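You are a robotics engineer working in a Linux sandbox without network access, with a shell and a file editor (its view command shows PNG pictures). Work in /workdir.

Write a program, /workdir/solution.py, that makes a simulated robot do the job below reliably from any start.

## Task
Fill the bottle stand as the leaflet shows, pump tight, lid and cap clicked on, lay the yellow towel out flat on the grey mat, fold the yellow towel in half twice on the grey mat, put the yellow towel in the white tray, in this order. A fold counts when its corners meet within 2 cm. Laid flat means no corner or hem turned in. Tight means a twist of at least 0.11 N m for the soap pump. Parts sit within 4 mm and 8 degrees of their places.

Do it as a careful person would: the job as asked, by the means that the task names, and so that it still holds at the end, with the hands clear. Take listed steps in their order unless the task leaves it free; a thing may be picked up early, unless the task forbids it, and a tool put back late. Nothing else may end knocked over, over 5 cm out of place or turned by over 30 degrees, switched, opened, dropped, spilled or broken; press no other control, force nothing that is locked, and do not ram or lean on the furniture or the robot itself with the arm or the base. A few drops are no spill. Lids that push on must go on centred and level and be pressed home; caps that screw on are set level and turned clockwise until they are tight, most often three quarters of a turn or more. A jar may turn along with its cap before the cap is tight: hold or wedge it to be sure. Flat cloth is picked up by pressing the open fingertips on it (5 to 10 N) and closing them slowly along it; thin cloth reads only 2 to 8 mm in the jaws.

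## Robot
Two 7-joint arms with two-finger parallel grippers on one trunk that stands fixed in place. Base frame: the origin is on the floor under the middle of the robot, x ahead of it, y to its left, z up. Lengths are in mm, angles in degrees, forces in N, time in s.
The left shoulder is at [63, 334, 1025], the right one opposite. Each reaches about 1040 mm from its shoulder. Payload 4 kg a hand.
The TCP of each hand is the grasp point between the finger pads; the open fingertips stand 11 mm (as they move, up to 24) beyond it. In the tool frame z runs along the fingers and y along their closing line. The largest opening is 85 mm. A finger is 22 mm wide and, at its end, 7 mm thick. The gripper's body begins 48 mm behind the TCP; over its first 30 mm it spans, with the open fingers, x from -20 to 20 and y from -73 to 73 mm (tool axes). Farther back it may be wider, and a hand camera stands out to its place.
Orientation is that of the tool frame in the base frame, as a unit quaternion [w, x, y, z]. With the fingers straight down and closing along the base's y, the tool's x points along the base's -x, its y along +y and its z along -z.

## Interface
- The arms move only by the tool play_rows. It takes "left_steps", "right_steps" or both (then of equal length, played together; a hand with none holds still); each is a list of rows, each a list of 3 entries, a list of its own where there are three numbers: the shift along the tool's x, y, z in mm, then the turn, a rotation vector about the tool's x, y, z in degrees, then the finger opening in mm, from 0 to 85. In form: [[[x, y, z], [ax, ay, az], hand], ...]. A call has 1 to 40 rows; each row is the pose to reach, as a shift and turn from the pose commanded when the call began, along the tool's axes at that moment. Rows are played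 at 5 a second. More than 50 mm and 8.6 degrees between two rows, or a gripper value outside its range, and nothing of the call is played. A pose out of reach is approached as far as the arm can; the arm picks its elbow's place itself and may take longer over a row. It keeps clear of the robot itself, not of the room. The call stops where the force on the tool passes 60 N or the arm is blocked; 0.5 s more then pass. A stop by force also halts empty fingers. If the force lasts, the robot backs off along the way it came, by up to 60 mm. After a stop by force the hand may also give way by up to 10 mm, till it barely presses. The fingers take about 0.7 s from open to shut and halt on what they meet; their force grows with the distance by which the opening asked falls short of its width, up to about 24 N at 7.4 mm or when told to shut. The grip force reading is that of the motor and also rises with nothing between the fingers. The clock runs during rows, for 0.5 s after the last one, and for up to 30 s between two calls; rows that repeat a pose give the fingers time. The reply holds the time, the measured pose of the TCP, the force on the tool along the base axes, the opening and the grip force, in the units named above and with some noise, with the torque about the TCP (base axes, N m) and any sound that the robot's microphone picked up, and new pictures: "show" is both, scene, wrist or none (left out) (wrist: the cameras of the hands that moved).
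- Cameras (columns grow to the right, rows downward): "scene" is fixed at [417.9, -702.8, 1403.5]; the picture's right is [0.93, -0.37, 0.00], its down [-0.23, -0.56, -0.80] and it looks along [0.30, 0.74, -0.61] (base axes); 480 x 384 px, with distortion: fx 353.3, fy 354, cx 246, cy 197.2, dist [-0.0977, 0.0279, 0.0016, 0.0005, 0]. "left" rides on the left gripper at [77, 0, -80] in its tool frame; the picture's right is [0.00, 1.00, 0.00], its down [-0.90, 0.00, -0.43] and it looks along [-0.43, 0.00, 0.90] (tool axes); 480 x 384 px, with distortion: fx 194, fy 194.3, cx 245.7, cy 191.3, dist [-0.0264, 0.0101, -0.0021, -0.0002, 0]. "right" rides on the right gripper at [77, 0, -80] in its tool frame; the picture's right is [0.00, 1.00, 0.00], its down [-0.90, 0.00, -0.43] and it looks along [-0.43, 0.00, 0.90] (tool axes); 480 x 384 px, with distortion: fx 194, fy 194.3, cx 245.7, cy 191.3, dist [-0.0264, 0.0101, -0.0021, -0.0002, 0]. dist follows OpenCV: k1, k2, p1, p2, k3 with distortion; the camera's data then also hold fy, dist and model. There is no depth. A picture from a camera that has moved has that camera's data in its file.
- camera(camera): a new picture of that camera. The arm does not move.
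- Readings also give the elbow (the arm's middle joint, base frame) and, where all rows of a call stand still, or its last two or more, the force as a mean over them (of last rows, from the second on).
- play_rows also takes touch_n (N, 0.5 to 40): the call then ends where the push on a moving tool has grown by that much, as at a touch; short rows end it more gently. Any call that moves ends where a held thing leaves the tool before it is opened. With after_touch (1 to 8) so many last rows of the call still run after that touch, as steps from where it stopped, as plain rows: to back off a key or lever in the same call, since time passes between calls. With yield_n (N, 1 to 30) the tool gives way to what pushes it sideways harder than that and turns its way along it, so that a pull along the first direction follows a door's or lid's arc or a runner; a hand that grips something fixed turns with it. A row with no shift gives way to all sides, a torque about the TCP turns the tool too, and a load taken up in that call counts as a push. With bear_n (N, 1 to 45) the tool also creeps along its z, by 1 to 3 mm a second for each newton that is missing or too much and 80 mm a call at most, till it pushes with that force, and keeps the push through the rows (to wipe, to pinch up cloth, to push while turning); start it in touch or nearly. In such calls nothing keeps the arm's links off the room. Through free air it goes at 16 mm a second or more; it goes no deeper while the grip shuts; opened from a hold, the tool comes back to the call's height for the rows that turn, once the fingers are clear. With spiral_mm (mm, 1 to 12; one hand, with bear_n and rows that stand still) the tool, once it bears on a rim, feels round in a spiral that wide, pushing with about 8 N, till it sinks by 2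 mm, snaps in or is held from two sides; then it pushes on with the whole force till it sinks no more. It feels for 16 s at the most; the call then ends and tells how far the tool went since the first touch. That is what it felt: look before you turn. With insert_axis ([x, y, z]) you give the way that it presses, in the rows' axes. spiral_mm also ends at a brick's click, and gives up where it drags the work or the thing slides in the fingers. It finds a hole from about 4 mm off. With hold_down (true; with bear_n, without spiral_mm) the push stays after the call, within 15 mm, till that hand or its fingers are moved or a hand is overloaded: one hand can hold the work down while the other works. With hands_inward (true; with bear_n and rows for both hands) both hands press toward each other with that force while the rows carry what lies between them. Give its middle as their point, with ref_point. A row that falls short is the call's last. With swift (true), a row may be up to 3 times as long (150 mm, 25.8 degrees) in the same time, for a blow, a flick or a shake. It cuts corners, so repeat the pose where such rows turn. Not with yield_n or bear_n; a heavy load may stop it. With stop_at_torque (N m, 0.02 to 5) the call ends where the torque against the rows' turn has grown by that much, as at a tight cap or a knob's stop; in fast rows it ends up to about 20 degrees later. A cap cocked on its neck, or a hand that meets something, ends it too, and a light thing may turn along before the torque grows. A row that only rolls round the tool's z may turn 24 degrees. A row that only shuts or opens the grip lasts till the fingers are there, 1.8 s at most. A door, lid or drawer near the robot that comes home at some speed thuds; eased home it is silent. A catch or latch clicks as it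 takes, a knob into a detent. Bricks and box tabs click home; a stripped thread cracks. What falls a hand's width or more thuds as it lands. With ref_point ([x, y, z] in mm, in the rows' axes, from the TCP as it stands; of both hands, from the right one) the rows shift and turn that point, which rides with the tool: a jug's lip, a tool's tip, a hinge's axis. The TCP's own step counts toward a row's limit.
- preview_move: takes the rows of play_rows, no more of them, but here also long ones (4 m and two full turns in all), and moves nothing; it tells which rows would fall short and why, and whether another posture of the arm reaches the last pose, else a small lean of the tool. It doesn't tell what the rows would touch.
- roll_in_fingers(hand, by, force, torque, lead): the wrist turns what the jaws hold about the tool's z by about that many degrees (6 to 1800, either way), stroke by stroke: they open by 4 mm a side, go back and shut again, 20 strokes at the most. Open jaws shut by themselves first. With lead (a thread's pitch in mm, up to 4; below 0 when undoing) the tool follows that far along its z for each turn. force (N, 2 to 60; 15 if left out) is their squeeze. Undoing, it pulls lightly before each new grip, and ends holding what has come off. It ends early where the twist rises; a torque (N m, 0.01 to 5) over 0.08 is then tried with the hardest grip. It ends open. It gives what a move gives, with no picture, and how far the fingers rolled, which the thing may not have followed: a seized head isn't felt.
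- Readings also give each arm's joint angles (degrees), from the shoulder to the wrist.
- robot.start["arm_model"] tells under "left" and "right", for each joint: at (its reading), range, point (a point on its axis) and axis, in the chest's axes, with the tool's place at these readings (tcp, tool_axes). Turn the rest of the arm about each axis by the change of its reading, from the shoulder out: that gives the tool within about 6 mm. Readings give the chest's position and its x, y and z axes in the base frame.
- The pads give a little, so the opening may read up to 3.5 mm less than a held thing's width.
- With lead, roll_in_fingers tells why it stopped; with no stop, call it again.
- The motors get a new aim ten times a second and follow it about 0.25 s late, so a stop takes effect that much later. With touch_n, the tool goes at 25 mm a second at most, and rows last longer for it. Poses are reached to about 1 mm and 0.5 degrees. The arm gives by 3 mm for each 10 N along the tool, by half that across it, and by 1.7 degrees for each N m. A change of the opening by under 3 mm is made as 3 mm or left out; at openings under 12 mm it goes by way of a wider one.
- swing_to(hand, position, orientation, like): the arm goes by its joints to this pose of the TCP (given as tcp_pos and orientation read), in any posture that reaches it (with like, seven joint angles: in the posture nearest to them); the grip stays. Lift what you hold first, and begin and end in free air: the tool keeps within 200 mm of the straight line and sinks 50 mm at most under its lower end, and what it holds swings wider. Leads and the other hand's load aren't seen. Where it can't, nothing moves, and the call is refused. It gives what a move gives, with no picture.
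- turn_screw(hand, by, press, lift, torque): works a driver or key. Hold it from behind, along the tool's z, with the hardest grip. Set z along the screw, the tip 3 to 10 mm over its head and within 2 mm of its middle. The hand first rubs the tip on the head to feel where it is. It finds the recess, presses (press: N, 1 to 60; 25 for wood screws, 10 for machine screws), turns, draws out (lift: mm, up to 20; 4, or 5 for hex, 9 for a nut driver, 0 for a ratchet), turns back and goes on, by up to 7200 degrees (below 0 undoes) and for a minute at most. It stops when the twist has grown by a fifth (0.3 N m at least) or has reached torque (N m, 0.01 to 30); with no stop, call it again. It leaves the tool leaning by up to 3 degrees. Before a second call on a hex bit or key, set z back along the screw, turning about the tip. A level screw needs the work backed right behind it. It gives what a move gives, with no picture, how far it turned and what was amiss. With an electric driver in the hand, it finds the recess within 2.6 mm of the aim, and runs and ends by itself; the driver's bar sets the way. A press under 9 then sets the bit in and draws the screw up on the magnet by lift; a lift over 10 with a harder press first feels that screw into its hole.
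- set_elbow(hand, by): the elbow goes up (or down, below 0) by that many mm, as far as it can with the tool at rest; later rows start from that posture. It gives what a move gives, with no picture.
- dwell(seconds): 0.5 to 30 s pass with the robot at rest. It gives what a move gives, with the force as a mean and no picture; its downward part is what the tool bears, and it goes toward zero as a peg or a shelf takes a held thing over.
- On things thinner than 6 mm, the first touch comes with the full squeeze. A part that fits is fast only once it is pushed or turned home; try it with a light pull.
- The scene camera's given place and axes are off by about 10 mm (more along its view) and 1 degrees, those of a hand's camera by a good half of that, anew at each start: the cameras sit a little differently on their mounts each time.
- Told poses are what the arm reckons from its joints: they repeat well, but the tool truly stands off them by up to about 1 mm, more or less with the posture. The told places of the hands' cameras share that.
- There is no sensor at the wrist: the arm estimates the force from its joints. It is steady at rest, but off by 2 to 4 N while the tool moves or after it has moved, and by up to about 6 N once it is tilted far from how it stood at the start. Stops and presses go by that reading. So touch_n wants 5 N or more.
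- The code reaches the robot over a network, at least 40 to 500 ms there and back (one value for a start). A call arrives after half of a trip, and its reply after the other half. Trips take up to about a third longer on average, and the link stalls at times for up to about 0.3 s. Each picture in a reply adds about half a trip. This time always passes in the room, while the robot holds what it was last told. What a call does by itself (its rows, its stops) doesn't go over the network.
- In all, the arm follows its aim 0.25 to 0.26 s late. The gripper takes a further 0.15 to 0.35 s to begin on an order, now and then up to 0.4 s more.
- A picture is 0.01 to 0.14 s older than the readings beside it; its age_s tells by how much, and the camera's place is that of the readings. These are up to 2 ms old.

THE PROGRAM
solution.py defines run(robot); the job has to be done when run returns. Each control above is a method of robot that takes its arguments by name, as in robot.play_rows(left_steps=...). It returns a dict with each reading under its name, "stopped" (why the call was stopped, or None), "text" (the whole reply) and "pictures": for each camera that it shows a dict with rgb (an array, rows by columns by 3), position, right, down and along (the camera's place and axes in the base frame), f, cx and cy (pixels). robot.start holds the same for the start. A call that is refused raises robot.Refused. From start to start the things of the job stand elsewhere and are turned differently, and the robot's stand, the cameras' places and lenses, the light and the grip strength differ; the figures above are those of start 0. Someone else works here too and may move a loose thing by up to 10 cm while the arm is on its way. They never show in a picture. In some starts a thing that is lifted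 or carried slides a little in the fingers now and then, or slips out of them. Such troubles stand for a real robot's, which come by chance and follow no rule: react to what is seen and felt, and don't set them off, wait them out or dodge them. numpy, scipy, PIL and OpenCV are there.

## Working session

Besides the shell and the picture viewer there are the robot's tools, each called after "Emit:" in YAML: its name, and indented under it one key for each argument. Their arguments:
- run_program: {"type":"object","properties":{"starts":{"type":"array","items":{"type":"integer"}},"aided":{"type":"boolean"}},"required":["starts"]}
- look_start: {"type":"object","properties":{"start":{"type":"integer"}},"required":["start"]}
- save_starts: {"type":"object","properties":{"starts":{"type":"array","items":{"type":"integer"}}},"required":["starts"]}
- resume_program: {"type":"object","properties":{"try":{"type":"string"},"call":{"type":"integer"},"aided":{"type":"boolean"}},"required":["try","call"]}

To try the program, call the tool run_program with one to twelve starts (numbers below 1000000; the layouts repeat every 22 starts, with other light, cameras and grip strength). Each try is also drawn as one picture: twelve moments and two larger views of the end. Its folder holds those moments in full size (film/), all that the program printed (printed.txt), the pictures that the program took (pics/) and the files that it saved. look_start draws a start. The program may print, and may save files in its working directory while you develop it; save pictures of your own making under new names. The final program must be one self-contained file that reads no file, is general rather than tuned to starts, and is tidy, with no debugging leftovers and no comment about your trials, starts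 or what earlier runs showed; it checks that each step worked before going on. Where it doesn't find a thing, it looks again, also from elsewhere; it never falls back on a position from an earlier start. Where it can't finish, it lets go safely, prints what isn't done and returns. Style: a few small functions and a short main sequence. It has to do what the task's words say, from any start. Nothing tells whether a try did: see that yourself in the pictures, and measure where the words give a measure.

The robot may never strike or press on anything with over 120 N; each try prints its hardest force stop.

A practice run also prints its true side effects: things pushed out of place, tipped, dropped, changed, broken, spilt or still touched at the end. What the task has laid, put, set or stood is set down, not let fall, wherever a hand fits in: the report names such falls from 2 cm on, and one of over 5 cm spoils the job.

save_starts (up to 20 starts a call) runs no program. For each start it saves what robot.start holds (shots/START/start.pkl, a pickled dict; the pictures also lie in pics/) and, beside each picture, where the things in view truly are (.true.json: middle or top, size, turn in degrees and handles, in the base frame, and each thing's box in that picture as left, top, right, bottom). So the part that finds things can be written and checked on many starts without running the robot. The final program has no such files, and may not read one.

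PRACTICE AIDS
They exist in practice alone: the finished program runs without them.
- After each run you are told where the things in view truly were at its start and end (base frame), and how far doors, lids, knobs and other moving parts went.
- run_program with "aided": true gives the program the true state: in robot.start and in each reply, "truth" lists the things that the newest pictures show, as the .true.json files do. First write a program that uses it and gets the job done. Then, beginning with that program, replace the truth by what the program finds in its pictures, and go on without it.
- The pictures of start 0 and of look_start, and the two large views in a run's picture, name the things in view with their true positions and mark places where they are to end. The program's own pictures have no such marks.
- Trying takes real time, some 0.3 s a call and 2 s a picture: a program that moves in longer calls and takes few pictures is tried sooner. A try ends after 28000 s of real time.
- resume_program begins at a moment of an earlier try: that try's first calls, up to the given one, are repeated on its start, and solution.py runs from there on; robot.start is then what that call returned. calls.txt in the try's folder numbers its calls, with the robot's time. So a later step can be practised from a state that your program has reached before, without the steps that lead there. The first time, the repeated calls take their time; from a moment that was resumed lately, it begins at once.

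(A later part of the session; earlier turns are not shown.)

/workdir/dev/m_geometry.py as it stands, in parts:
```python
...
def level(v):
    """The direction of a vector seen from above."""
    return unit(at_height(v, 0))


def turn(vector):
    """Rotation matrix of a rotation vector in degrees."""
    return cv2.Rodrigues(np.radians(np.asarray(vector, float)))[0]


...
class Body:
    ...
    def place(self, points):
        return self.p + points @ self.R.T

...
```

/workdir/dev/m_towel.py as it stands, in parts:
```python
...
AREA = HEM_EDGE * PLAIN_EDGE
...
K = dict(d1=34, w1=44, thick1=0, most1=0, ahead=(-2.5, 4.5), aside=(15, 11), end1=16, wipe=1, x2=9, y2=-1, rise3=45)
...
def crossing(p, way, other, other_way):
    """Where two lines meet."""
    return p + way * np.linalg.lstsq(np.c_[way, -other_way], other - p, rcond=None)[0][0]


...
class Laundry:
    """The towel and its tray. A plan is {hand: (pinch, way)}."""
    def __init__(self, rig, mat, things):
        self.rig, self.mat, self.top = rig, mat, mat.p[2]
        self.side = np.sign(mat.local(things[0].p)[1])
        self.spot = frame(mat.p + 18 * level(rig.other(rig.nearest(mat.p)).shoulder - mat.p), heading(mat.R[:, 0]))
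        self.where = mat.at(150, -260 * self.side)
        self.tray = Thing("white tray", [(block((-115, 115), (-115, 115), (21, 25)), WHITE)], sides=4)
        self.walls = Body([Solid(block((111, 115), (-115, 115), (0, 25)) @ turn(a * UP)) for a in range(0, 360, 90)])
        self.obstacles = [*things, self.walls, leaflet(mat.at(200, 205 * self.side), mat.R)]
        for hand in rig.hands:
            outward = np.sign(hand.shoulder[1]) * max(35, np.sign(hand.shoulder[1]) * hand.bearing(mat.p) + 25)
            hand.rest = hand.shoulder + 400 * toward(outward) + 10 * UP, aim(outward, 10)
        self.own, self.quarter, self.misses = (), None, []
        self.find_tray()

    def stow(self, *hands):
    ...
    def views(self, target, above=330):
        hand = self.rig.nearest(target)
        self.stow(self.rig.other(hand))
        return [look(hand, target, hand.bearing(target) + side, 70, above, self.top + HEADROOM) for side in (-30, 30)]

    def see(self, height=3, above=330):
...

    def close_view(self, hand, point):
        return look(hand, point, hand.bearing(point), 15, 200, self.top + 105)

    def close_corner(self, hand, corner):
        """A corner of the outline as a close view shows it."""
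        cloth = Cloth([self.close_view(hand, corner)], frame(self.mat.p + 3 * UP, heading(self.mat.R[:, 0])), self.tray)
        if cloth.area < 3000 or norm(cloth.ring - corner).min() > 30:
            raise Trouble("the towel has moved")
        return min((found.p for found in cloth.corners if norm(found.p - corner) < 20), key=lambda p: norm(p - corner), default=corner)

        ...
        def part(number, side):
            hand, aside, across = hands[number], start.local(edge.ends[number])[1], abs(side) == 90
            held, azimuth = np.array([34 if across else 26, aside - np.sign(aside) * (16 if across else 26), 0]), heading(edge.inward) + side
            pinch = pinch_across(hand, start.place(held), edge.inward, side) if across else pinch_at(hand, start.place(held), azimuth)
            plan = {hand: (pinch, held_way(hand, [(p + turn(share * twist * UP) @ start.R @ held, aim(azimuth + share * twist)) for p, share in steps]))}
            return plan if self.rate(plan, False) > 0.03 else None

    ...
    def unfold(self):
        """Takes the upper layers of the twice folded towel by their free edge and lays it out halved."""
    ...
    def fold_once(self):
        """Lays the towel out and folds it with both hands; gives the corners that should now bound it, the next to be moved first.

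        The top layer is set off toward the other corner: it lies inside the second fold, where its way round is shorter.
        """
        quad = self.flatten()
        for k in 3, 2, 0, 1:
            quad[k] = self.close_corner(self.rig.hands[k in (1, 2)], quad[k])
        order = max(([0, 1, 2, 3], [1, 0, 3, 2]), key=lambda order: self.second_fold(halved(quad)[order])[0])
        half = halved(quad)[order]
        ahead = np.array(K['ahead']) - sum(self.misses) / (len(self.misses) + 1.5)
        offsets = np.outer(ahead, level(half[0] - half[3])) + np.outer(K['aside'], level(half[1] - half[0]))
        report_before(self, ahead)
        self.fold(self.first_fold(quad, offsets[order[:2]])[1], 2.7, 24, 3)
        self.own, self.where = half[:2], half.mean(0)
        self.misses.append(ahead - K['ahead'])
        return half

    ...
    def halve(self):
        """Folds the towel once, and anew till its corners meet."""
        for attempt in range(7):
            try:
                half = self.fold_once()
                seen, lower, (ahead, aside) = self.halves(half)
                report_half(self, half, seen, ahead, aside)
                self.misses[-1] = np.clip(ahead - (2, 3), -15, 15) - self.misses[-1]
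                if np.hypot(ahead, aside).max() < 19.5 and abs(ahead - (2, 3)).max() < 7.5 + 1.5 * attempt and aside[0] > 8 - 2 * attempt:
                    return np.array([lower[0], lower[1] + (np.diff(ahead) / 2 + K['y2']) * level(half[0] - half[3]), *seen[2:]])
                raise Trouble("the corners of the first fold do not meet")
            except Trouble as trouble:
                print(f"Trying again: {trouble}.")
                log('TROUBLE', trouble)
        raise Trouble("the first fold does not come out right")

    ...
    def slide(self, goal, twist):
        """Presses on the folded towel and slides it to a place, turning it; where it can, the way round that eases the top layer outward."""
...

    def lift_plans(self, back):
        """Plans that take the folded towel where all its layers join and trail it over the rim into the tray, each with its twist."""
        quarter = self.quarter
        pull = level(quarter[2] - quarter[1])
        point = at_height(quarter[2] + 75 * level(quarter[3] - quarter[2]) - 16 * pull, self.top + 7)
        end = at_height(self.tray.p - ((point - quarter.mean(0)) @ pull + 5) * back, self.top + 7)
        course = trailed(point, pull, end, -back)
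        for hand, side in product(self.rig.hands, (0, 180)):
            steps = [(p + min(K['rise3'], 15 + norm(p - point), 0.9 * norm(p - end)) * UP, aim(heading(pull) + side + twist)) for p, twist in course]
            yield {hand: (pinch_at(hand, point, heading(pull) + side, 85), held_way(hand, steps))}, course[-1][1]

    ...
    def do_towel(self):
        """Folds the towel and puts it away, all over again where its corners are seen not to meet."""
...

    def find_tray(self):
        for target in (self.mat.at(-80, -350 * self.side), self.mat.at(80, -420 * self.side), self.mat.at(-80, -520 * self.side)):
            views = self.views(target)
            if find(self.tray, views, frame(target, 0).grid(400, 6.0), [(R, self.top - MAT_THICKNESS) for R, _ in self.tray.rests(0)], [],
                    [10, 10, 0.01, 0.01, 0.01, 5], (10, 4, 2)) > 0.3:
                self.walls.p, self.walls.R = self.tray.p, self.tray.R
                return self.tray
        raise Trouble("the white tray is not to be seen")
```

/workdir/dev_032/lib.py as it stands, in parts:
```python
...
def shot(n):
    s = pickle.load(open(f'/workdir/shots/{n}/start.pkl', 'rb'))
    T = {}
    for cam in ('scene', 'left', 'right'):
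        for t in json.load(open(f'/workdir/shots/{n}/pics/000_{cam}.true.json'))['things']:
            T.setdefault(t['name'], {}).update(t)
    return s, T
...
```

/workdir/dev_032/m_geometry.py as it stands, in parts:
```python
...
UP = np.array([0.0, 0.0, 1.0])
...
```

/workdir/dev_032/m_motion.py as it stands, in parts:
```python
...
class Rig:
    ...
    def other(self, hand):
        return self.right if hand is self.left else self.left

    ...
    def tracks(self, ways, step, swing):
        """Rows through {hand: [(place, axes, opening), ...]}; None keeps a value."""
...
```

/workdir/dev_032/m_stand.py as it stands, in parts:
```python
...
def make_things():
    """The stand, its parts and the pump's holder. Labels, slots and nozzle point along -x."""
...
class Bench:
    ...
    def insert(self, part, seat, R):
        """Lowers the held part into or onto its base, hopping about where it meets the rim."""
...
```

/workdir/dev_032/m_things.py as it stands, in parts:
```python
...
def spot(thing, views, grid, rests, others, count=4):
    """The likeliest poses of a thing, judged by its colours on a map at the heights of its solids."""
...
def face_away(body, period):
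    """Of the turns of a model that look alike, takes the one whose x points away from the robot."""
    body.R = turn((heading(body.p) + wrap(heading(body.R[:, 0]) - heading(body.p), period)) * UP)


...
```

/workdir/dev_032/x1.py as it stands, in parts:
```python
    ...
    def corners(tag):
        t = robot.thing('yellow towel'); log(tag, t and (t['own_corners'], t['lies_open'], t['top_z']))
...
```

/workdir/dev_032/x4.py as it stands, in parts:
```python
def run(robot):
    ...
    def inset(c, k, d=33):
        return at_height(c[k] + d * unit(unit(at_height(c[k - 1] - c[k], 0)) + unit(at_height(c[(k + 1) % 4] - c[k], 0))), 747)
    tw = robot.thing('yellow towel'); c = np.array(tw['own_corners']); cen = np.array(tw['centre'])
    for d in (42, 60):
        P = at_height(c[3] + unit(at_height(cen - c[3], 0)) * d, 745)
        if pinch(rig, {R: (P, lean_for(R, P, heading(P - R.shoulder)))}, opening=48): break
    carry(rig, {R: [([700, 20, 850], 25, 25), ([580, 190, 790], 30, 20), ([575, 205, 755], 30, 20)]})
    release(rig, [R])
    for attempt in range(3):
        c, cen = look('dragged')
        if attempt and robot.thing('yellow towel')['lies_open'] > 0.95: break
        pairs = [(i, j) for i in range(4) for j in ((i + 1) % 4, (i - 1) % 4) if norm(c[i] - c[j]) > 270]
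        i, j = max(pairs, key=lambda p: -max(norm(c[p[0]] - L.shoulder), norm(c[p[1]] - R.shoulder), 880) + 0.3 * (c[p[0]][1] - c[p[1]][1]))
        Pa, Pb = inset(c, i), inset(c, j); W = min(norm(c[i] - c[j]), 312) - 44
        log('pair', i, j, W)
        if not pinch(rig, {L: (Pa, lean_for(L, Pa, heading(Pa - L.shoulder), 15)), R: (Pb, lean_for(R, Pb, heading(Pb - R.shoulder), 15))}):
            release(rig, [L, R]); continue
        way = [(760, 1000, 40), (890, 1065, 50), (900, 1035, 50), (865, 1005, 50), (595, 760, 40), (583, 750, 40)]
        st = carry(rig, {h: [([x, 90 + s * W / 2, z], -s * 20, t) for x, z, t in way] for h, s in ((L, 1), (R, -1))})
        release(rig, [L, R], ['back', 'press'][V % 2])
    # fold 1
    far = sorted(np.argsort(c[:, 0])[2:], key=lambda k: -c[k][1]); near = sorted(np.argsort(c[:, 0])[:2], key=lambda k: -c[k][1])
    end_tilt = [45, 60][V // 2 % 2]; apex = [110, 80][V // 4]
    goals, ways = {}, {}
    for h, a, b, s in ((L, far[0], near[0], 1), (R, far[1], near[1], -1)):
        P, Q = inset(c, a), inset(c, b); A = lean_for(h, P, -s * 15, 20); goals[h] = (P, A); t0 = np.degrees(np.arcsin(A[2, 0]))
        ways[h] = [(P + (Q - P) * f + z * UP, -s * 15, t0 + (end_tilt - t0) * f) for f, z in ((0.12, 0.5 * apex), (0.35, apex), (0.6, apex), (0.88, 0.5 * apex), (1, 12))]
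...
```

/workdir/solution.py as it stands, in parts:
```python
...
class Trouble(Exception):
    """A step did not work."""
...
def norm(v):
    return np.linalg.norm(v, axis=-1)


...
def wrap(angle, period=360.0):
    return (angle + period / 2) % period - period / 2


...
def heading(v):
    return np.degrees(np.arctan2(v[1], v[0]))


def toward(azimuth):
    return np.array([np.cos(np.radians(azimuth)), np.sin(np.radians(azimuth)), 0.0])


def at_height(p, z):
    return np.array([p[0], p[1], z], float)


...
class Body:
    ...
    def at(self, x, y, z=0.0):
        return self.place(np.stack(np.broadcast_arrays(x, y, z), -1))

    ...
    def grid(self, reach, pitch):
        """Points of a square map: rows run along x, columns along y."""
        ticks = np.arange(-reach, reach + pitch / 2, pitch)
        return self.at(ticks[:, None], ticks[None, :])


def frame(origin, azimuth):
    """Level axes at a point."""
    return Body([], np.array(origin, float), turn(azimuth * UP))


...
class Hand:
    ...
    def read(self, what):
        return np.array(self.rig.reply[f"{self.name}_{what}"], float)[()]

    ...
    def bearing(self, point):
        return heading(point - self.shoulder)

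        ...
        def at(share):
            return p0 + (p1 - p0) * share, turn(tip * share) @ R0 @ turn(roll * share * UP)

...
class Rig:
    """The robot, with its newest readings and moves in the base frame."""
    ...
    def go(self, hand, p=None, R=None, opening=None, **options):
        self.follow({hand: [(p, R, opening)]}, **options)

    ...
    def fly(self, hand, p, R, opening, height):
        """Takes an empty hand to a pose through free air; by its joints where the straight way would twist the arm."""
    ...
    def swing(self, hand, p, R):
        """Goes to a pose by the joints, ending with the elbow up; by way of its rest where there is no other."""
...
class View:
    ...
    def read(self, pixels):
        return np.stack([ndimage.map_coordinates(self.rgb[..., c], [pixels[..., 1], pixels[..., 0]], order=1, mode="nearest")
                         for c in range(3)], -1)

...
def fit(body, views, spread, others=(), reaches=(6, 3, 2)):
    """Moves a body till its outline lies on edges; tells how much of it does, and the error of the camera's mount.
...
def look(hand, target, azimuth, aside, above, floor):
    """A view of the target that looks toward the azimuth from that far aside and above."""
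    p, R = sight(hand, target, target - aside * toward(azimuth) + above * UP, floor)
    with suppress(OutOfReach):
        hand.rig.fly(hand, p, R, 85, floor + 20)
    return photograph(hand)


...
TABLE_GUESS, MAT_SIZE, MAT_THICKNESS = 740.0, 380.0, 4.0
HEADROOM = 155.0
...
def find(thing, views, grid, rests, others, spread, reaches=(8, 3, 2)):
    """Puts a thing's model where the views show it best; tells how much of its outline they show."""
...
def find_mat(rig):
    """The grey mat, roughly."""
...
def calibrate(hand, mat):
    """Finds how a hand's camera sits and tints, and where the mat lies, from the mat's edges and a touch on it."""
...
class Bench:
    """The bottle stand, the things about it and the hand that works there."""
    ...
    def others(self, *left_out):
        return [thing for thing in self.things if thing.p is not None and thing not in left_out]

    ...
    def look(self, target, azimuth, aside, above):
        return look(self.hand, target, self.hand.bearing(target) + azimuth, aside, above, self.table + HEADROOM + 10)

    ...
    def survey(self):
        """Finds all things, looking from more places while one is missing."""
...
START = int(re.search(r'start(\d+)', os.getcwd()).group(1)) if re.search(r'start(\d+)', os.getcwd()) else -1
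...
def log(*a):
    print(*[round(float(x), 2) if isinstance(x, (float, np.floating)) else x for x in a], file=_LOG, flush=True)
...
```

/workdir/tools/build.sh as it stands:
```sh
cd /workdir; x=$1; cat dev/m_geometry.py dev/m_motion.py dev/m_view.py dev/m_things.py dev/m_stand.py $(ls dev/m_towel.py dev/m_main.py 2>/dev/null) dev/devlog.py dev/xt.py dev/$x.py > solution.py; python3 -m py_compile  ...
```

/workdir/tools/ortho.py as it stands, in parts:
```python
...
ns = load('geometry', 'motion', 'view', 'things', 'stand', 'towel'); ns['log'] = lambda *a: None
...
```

```bash
cd /workdir; python3 - <<'E'
p='dev/m_towel.py'; s=open(p).read()
def rep(a,b):
    global s
    assert s.count(a)==1,a
    s=s.replace(a,b)
def between(a,b,new):
    global s
    i=s.index(a); j=s.index(b,i) if b else len(s); s=s[:i]+new+s[j:]
between("\n    def find_tray",None,"")
rep("    def close_view(self",'''    def find_tray(self):
        """Makes sure of the tray in the latest views, or else looks for it."""
        tray, spread = self.tray, [10, 10, 0.01, 0.01, 0.01, 5]
        if tray.p is None or fit(tray, self.latest, spread, reaches=(6, 3, 2))[0] < 0.5:
            for target in self.mat.at(np.array([-80, 80, -80]), np.array([-350, -420, -520]) * self.side):
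                rests = [(R, self.top - MAT_THICKNESS) for R, _ in tray.rests(0)]
                if find(tray, self.views(target), frame(target, 0).grid(400, 6.0), rests, [], spread, (10, 4, 2)) > 0.3:
                    break
            else:
                raise Trouble("the white tray is not to be seen")
        self.walls.p, self.walls.R = tray.p, tray.R
        report_tray(self)

    def close_view(self''')
rep('''        return [look(hand, target, hand.bearing(target) + side, 70, above, self.top + HEADROOM) for side in (-30, 30)]
''','''        self.latest = [look(hand, target, hand.bearing(target) + side, 70, above, self.top + HEADROOM) for side in (-30, 30)]
        return self.latest
''')
rep("self.own, self.quarter, self.misses = (), None, []","self.own, self.quarter, self.cloth, self.latest = (), None, None, []\n        self.ahead = np.array(K['ahead'])")
rep('''        ahead = np.array(K['ahead']) - sum(self.misses) / (len(self.misses) + 1.5)
        offsets = np.outer(ahead,''','''        offsets = np.outer(self.ahead,''')
rep("report_before(self, ahead)","report_before(self, self.ahead)")
rep("        self.misses.append(ahead - K['ahead'])\n","")
rep("                self.misses[-1] = np.clip(ahead - (2, 3), -15, 15) - self.misses[-1]\n","                self.ahead -= 0.35 * np.clip(ahead - (2, 3), -15, 15)\n")
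between("        self.find_tray()\n        back = max","    def lift_plans",'''        for attempt in range(3):
            self.find_tray()
            back = max((self.tray.R @ toward(azimuth) for azimuth in range(0, 360, 90)), key=lambda way: self.side * way @ self.mat.R[:, 1])
            ahead = self.mat.local(crossing(at_height(self.tray.p, self.top), back, self.mat.at(0, -70 * self.side), self.mat.R[:, 0]))[0]
            goal, twist = self.mat.at(np.clip(ahead, -85, -20), -70 * self.side), wrap(heading(back) - heading(self.quarter[1] - self.quarter[2]))
            if attempt == 2 or abs(twist) < 20 and norm((self.quarter.mean(0) - goal)[:2]) < 45:
                return back
            self.slide(goal, twist)
            report_quarter(self, None)

''')
open(p,'w').write(s)
E
cat > dev/m_main.py <<'E'


# ---------------------------------------------------------------- the job

def get_ready(rig):
    """Finds the mat and calibrates the hands' cameras on it; gives the mat and the views taken."""
    for hand in rig.hands:
        rig.swing(hand, *hand.rest)
    mat, views = find_mat(rig), []
    for hand in reversed(rig.hands):
        if norm(hand.shoulder - mat.p) < 900:
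            views += calibrate(hand, mat)
            rig.fly(hand, *hand.rest, 85, mat.p[2] + 190)
    return mat, views


def clear_hands(rig):
    """Takes both hands, open, up and back to their rests."""
    for hand in rig.hands:
        with suppress(Trouble):
            if norm(hand.p - hand.rest[0]) > 20:
                rig.go(hand, opening=85)
                rig.fly(hand, *hand.rest, 85, TABLE_GUESS + 200)


def do_job(rig):
    """Does the steps in their order; gives those that are not done."""
    mat, views = get_ready(rig)
    bench, undone = Bench(rig, mat, views), []
    bench.survey()
    steps = [(f"the {part.name} is not in its place", partial(bench.bring, part)) for part in (bench.jar, bench.gargle, bench.soap)]
    steps += [("the soap pump is not tight", bench.tighten)]
    steps += [(f"the {part.name} is not clicked on", partial(bench.click, part)) for part in (bench.lid, bench.cap)]
    steps += [("the towel is not folded and in the tray", lambda: Laundry(rig, mat, bench.others()).do_towel())]
    for lack, step in steps:
        try:
            step()
        except Trouble as trouble:
            undone.append(f"{lack} ({trouble})")
            clear_hands(rig)
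    return undone


def run(robot):
    rig = Rig(robot)
    try:
        undone = do_job(rig)
    except Trouble as trouble:
        undone = [f"no step was begun ({trouble})"]
    clear_hands(rig)
    print("Not done: " + "; ".join(undone) + "." if undone else "The job is done.")
E
cat > dev/xt.py <<'E'

def tc(robot): return np.array(robot.T['yellow towel']['own_corners'])
D = dict(until=1e9, passes=0)
def aided(f):
    return lambda W, *a: f(W, W.rig.robot, *a) if W.rig.robot.truth else None
spread = lambda c: round(float(norm(c[:, None, :2] - c[None, :, :2]).max()))
def local(origin, x, y):
    F = frame(at_height(origin, 744), heading(x)); s = np.sign(F.R[:, 1] @ y)
    return lambda p: (F.local(np.asarray(p)) * (1, s, 1)).round().astype(int)
@aided
def report_seen(W, robot, cloth):
    c = tc(robot); log('SEEN', robot.n, robot.T['yellow towel']['lies_open'], f'{cloth.area / 292 / 312:.2f}', c[:, :2].astype(int).tolist(),
                       [(round(float(k.score), 2), int(norm(c[:, :2] - k.p[:2]).min())) for k in cloth.corners[:5]])
    if W.rig.reply['time_s'] > D['until'] and (cloth.area > 0.62 * AREA or W.rig.reply['time_s'] > D['until'] + 150): raise TimeoutError
@aided
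def report_before(W, robot, ahead): D['c0'], D['ahead'] = tc(robot), np.round(ahead, 1).tolist()
@aided
def report_half(W, robot, want, seen, ahead, aside):
    c0, c1 = D['c0'], tc(robot)
    L = local(want[:2].mean(0), want[0] + want[1] - want[2] - want[3], want[1] - want[0])
    l0 = L(c0); fix = sorted(np.argsort(l0[:, 0])[2:], key=lambda k: l0[k, 1]); mov = sorted(np.argsort(l0[:, 0])[:2], key=lambda k: l0[k, 1])
    D['order'] = [fix[1], mov[1], mov[0], fix[0]]
    log('F1', json.dumps(dict(n=robot.n, t=W.rig.reply['time_s'], v=D['v'], before=L(c0[fix + mov]).tolist(), after=L(c1[fix + mov]).tolist(), aim=D['ahead'], got=np.round([ahead, aside]).T.tolist(),
                              quad=seen.round(1).tolist(), pics=D['looks'][-2:])))
    D['last'] = None
@aided
def report_quarter(W, robot, points):
    q, c = W.quarter, tc(robot)[D['order']]
    L = local(c[0], q[0] + q[1] - q[2] - q[3], q[0] - q[1]); there = abs(W.tray.local(q.mean(0))[:2]).max() < 100
    tag = 'T' if there else 'S' if points is None else 'Q'
    log('F' + tag, json.dumps(dict(n=robot.n, t=W.rig.reply['time_s'], v=D['v'], after=L(c).tolist(), before=D['last'], spread=spread(c), got=points and L(points)[:, :2].tolist(), seen=points and spread(np.array(points)),
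                                   quad=q.round(1).tolist(), pics=D['looks'][-1:] if points else [], top=robot.T['yellow towel']['top_z'], off=W.tray.local(np.array(robot.T['yellow towel']['centre']))[:2].round().tolist())))
    D['last'] = L(c).tolist()
@aided
def report_tray(W, robot):
    k = robot.T.get('white tray'); log('TRAY', robot.n, W.tray.p, heading(W.tray.R[:, 0]), k and (k.get('centre'), k.get('yaw')))
def report_pass(W): D['passes'] += 1
D['looks'] = []; D['v'] = '-'
_close = Laundry.close_view
def close_view(self, hand, point):
    view = _close(self, hand, point); D['looks'].append(self.rig.robot.n); return view
Laundry.close_view = close_view
def towel_only(robot, rig):
    mat, views = get_ready(rig); B = Bench(rig, mat, views)
    try: Laundry(rig, mat, [B.stand]).do_towel(); log('DONE', rig.reply['time_s'])
    except Trouble as e: log('FAILED', e)
    clear_hands(rig)
E
cat > dev/x22.py <<'E'

V1 = dict(N=dict(wipe=0, end1=14), R=dict(thick1=4, most1=20, wipe=1), S=dict(thick1=4, most1=20, wipe=0, end1=14))
TOWELS = (3, 10, 13, 18, 21, 5, 8, 16, 25, 32, 35, 54)
def job(robot, rig):
    D['v'] = 'RSNSRNSRNSRN'[TOWELS.index(START)]; K.update(V1[D['v']]); D['until'] = 520
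    towel_only(robot, rig)
E
sh tools/build.sh x22; python3 -m pyflakes solution.py 2>/dev/null | head; cat tools/plantest.py
```

```text
2019 solution.py
import sys,time,types; sys.path.insert(0,'/workdir/tools')
from ortho import *
ns['log']=lambda *a: print('   ',*a) if a[0][:4]=='PLAN' else None; globals().update(ns)
exec(open('/workdir/dev/x20.py').read())
def setup(n):
    s,T=shot(n); rig=Rig(types.SimpleNamespace(start=s))
    mat=frame(T['grey mat']['top'],T['grey mat']['yaw']+90)
    things=make_things(); stand,soap,jar,gargle,cap,lid,pump,holder=things
    stand.p=at_height(mat.at(45,323),740); stand.R=mat.R
    for t,o in ((soap,(0,65,6)),(jar,(0,-2.5,6)),(gargle,(0,-69,6)),(cap,(0,-69,74)),(pump,(0,65,95))): t.p=stand.place(np.array(o,float)); t.R=mat.R
    Laundry.find_tray=lambda s: None; W=Laundry(rig,mat,[stand,soap,jar,gargle,cap,pump]); W.walls.p=W.tray.p=at_height(T['white tray']['top'],740); W.walls.R=W.tray.R=turn(T['white tray']['yaw']*UP)
    def pinch(plan,*a):
        for h,(p,w) in plan.items(): h.p,h.R=w[-1]
        return np.array([19.])
    W.pinch=pinch; W.release=W.withdraw=lambda *a: None; W.rig.play=W.rig.fly=W.rig.go=lambda *a,**k: None
    W.carry=lambda ways: print('      ',[(h.name,w[-1][0].round().tolist(),round(angle_between(w[-1][1][:,2],-UP))) for h,w in ways.items()])
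    W.close_corner=lambda h,c,z=3: c; W.stow=lambda *a: None
    return W,T
if __name__=='__main__':
  for n in (0,18,5):
    W,T=setup(n); print('START',n,W.tray.p,T['white tray']['yaw'])
    quad=np.array([W.spot.at(a*146+15,b*156,3) for a,b in ((-1,-1),(1,-1),(1,1),(-1,1))])
    t0=time.time(); half=W.fold_once(quad); q0=W.fold_twice(half); print('    %.1f s'%(time.time()-t0), q0[:,:2].round().tolist())
    for name in 'SX':
        K.update(LIFTS[name]); out=W.grip_on(q0)[1]; place = W.mat.at(*((-10, 70) if K['diag3'] else (-70, 70)))
        qu=W.slide(q0, place, wrap(heading(W.tray.p - place) + 10 * K['diag3'] - heading(out)))
        for k in range(2):
            out = W.grip_on(qu)[1]; qu=W.put_away(qu,frame(qu.mean(0) + 75 * out, heading(out) - 45 * K['diag3']))
        q2=W.put_away(qu,W.tray); print(W.tray.local(q2)[:,:2].round().tolist())
```

```bash
cd /workdir; python3 - <<'E'
p='dev/m_towel.py'; s=open(p).read()
a='''        for k in 3, 2, 0, 1:
            quad[k] = self.close_corner(self.rig.hands[k in (1, 2)], quad[k])
'''
b='''        for k in 3, 2, 0, 1:
            hand = self.rig.hands[k in (1, 2)]
            quad[k] = self.close_corner(hand if hand.mount.any() else self.rig.other(hand), quad[k])
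'''
assert a in s; open(p,'w').write(s.replace(a,b))
E
cat > tools/plantest.py <<'E'
import sys,time,types; sys.path.insert(0,'/workdir/tools')
from ortho import *
ns['log']=lambda *a: print('   ',*a) if a[0][:4] in('PLAN','TROU','UNHA') else None
for k in 'seen before half quarter tray pass'.split(): ns['report_'+k]=lambda *a: None
globals().update(ns)
def setup(n,dx=0,dy=0):
    s,T=shot(n); rig=Rig(types.SimpleNamespace(start=s))
    mat=frame(T['grey mat']['top'],T['grey mat']['yaw']+90); face_away(mat,90)
    things=make_things(); stand,soap,jar,gargle,cap,lid,pump,holder=things
    stand.p=at_height(mat.at(45,323),740); stand.R=mat.R
    for t,o in ((soap,(0,65,6)),(jar,(0,-2.5,6)),(gargle,(0,-69,6)),(cap,(0,-69,74)),(pump,(0,65,95))): t.p=stand.place(np.array(o,float)); t.R=mat.R
    Laundry.find_tray=lambda s: None; W=Laundry(rig,mat,[stand,soap,jar,gargle,cap,pump]); W.walls.p=W.tray.p=at_height(T['white tray']['top'],740); W.walls.R=W.tray.R=turn(T['white tray']['yaw']*UP)
    def play(tracks,**k):
        for h,t in tracks.items(): h.p,h.R,h.opening=t[-1]
    def fly(h,p,R,o,z): h.p,h.R=p,R
    rig.play,rig.fly=play,fly
    for h in rig.hands: h.read=lambda what: np.float64(6.2) if what=='width' else np.zeros(3); h.mount=np.ones(6)
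    W.close_corner=lambda h,c: c
    quad=np.array([W.spot.at(a*146+dx,b*156+dy,3) for a,b in ((-1,-1),(1,-1),(1,1),(-1,1))])
    def see(height=3,above=0):
        W.cloth=types.SimpleNamespace(area=AREA*{3:1,8:.5,14:.25}[height],bounds=lambda q:q,sides=lambda:(quad,np.zeros(4))); return W.cloth
    W.see=see
    W.layers=lambda q,k,z:(q[k]+(12*level(q[1]-q[0]) if z==10 else 0),[q[k]])
    return W,T
if __name__=='__main__':
  K.update(thick1=4,most1=20)
  for n in (0,18,21,5):
    W,T=setup(n); print('START',n,W.tray.p,T['white tray']['yaw']); t0=time.time()
    W.do_towel(); print('    %.1f s'%(time.time()-t0), W.tray.local(W.quarter)[:,:2].round().tolist()); W.unfold()
E
python3 tools/plantest.py 2>&1 | cut -c1-200
```

```text
START 0 [ 632. -280.  740.] -87.0
    PLAN fold 0.3360000000000001 -2.966040889987118 [('left', 87, 4, 20, 8), ('right', -92, 4, 20, 16)]
    PLAN fold 0.31459506503797174 -90.18363969011975 [('left', 0, 8, 30, 21)]
    PLAN slide 0.336 left 0 16 -177 -1.0 [6, 2, 0, 0, 0, 0]
    PLAN tray 0.4 right -87 0 -1 [636.0, -347.0, 775.0]
    5.1 s [[-79.0, -71.0], [-76.0, 74.0], [79.0, 71.0], [76.0, -74.0]]
    PLAN unfold 0.41945839971222193 0.32000000000000006 ['left'] [[625.0, 225.0], [625.0, -65.0]]
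START 18 [ 182. -719.  740.] -138.0
    PLAN fold 0.01316032535770441 -136.9905213056476 [('left', -46, 13, 20, 29), ('right', -48, 4, 20, 0)]
    PLAN fold 0.3694714147053664 134.80378234410608 [('right', -135, 8, 30, 0)]
    PLAN slide 0.4 right 0 0 -93 -1.0 [0, 0, 0, 0, 0, 0]
    PLAN tray 0.4 right -138 0 0 [136.0, -760.0, 775.0]
    3.3 s [[-73.0, -77.0], [-73.0, 78.0], [73.0, 77.0], [73.0, -78.0]]
    PLAN unfold 0.4988420257430088 0.4 ['right'] [[540.0, -342.0], [335.0, -547.0]]
START 21 [ 197. -708.  740.] -137.0
    PLAN fold -0.023105683793450283 -136.9905213056476 [('left', -46, 13, 20, 29), ('right', -48, 4, 20, 0)]
    PLAN fold 0.3694714147053664 134.80378234410608 [('right', -135, 8, 30, 0)]
    PLAN slide 0.4 right 0 0 -92 -1.0 [0, 0, 0, 0, 0, 0]
    PLAN tray 0.4 right -137 0 0 [152.0, -750.0, 775.0]
    3.2 s [[-73.0, -77.0], [-73.0, 78.0], [73.0, 77.0], [73.0, -78.0]]
    PLAN unfold 0.49916642951598006 0.4 ['right'] [[540.0, -342.0], [335.0, -547.0]]
START 5 [ 626. -435.  740.] -91.0
    PLAN fold 0.32800000000000007 2.1246700122941355 [('left', -88, 4, 20, 18), ('right', 93, 4, 20, 8)]
    PLAN fold 0.30357148937696504 90.18363969011979 [('right', 0, 9, 30, 24)]
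    PLAN slide 0.35200000000000004 right 30 12 -1 1.0 [4, 0, 0, 0, 0, 0]
    PLAN tray 0.4 right -91 0 0 [625.0, -502.0, 775.0]
    3.8 s [[-78.0, 73.0], [-78.0, -72.0], [78.0, -73.0], [78.0, 72.0]]
    PLAN unfold 0.36930242375497857 0.4 ['right'] [[555.0, -25.0], [845.0, -25.0]]
```

```bash
cd /workdir; sh tools/build.sh x22
```

```text
2020 solution.py
```

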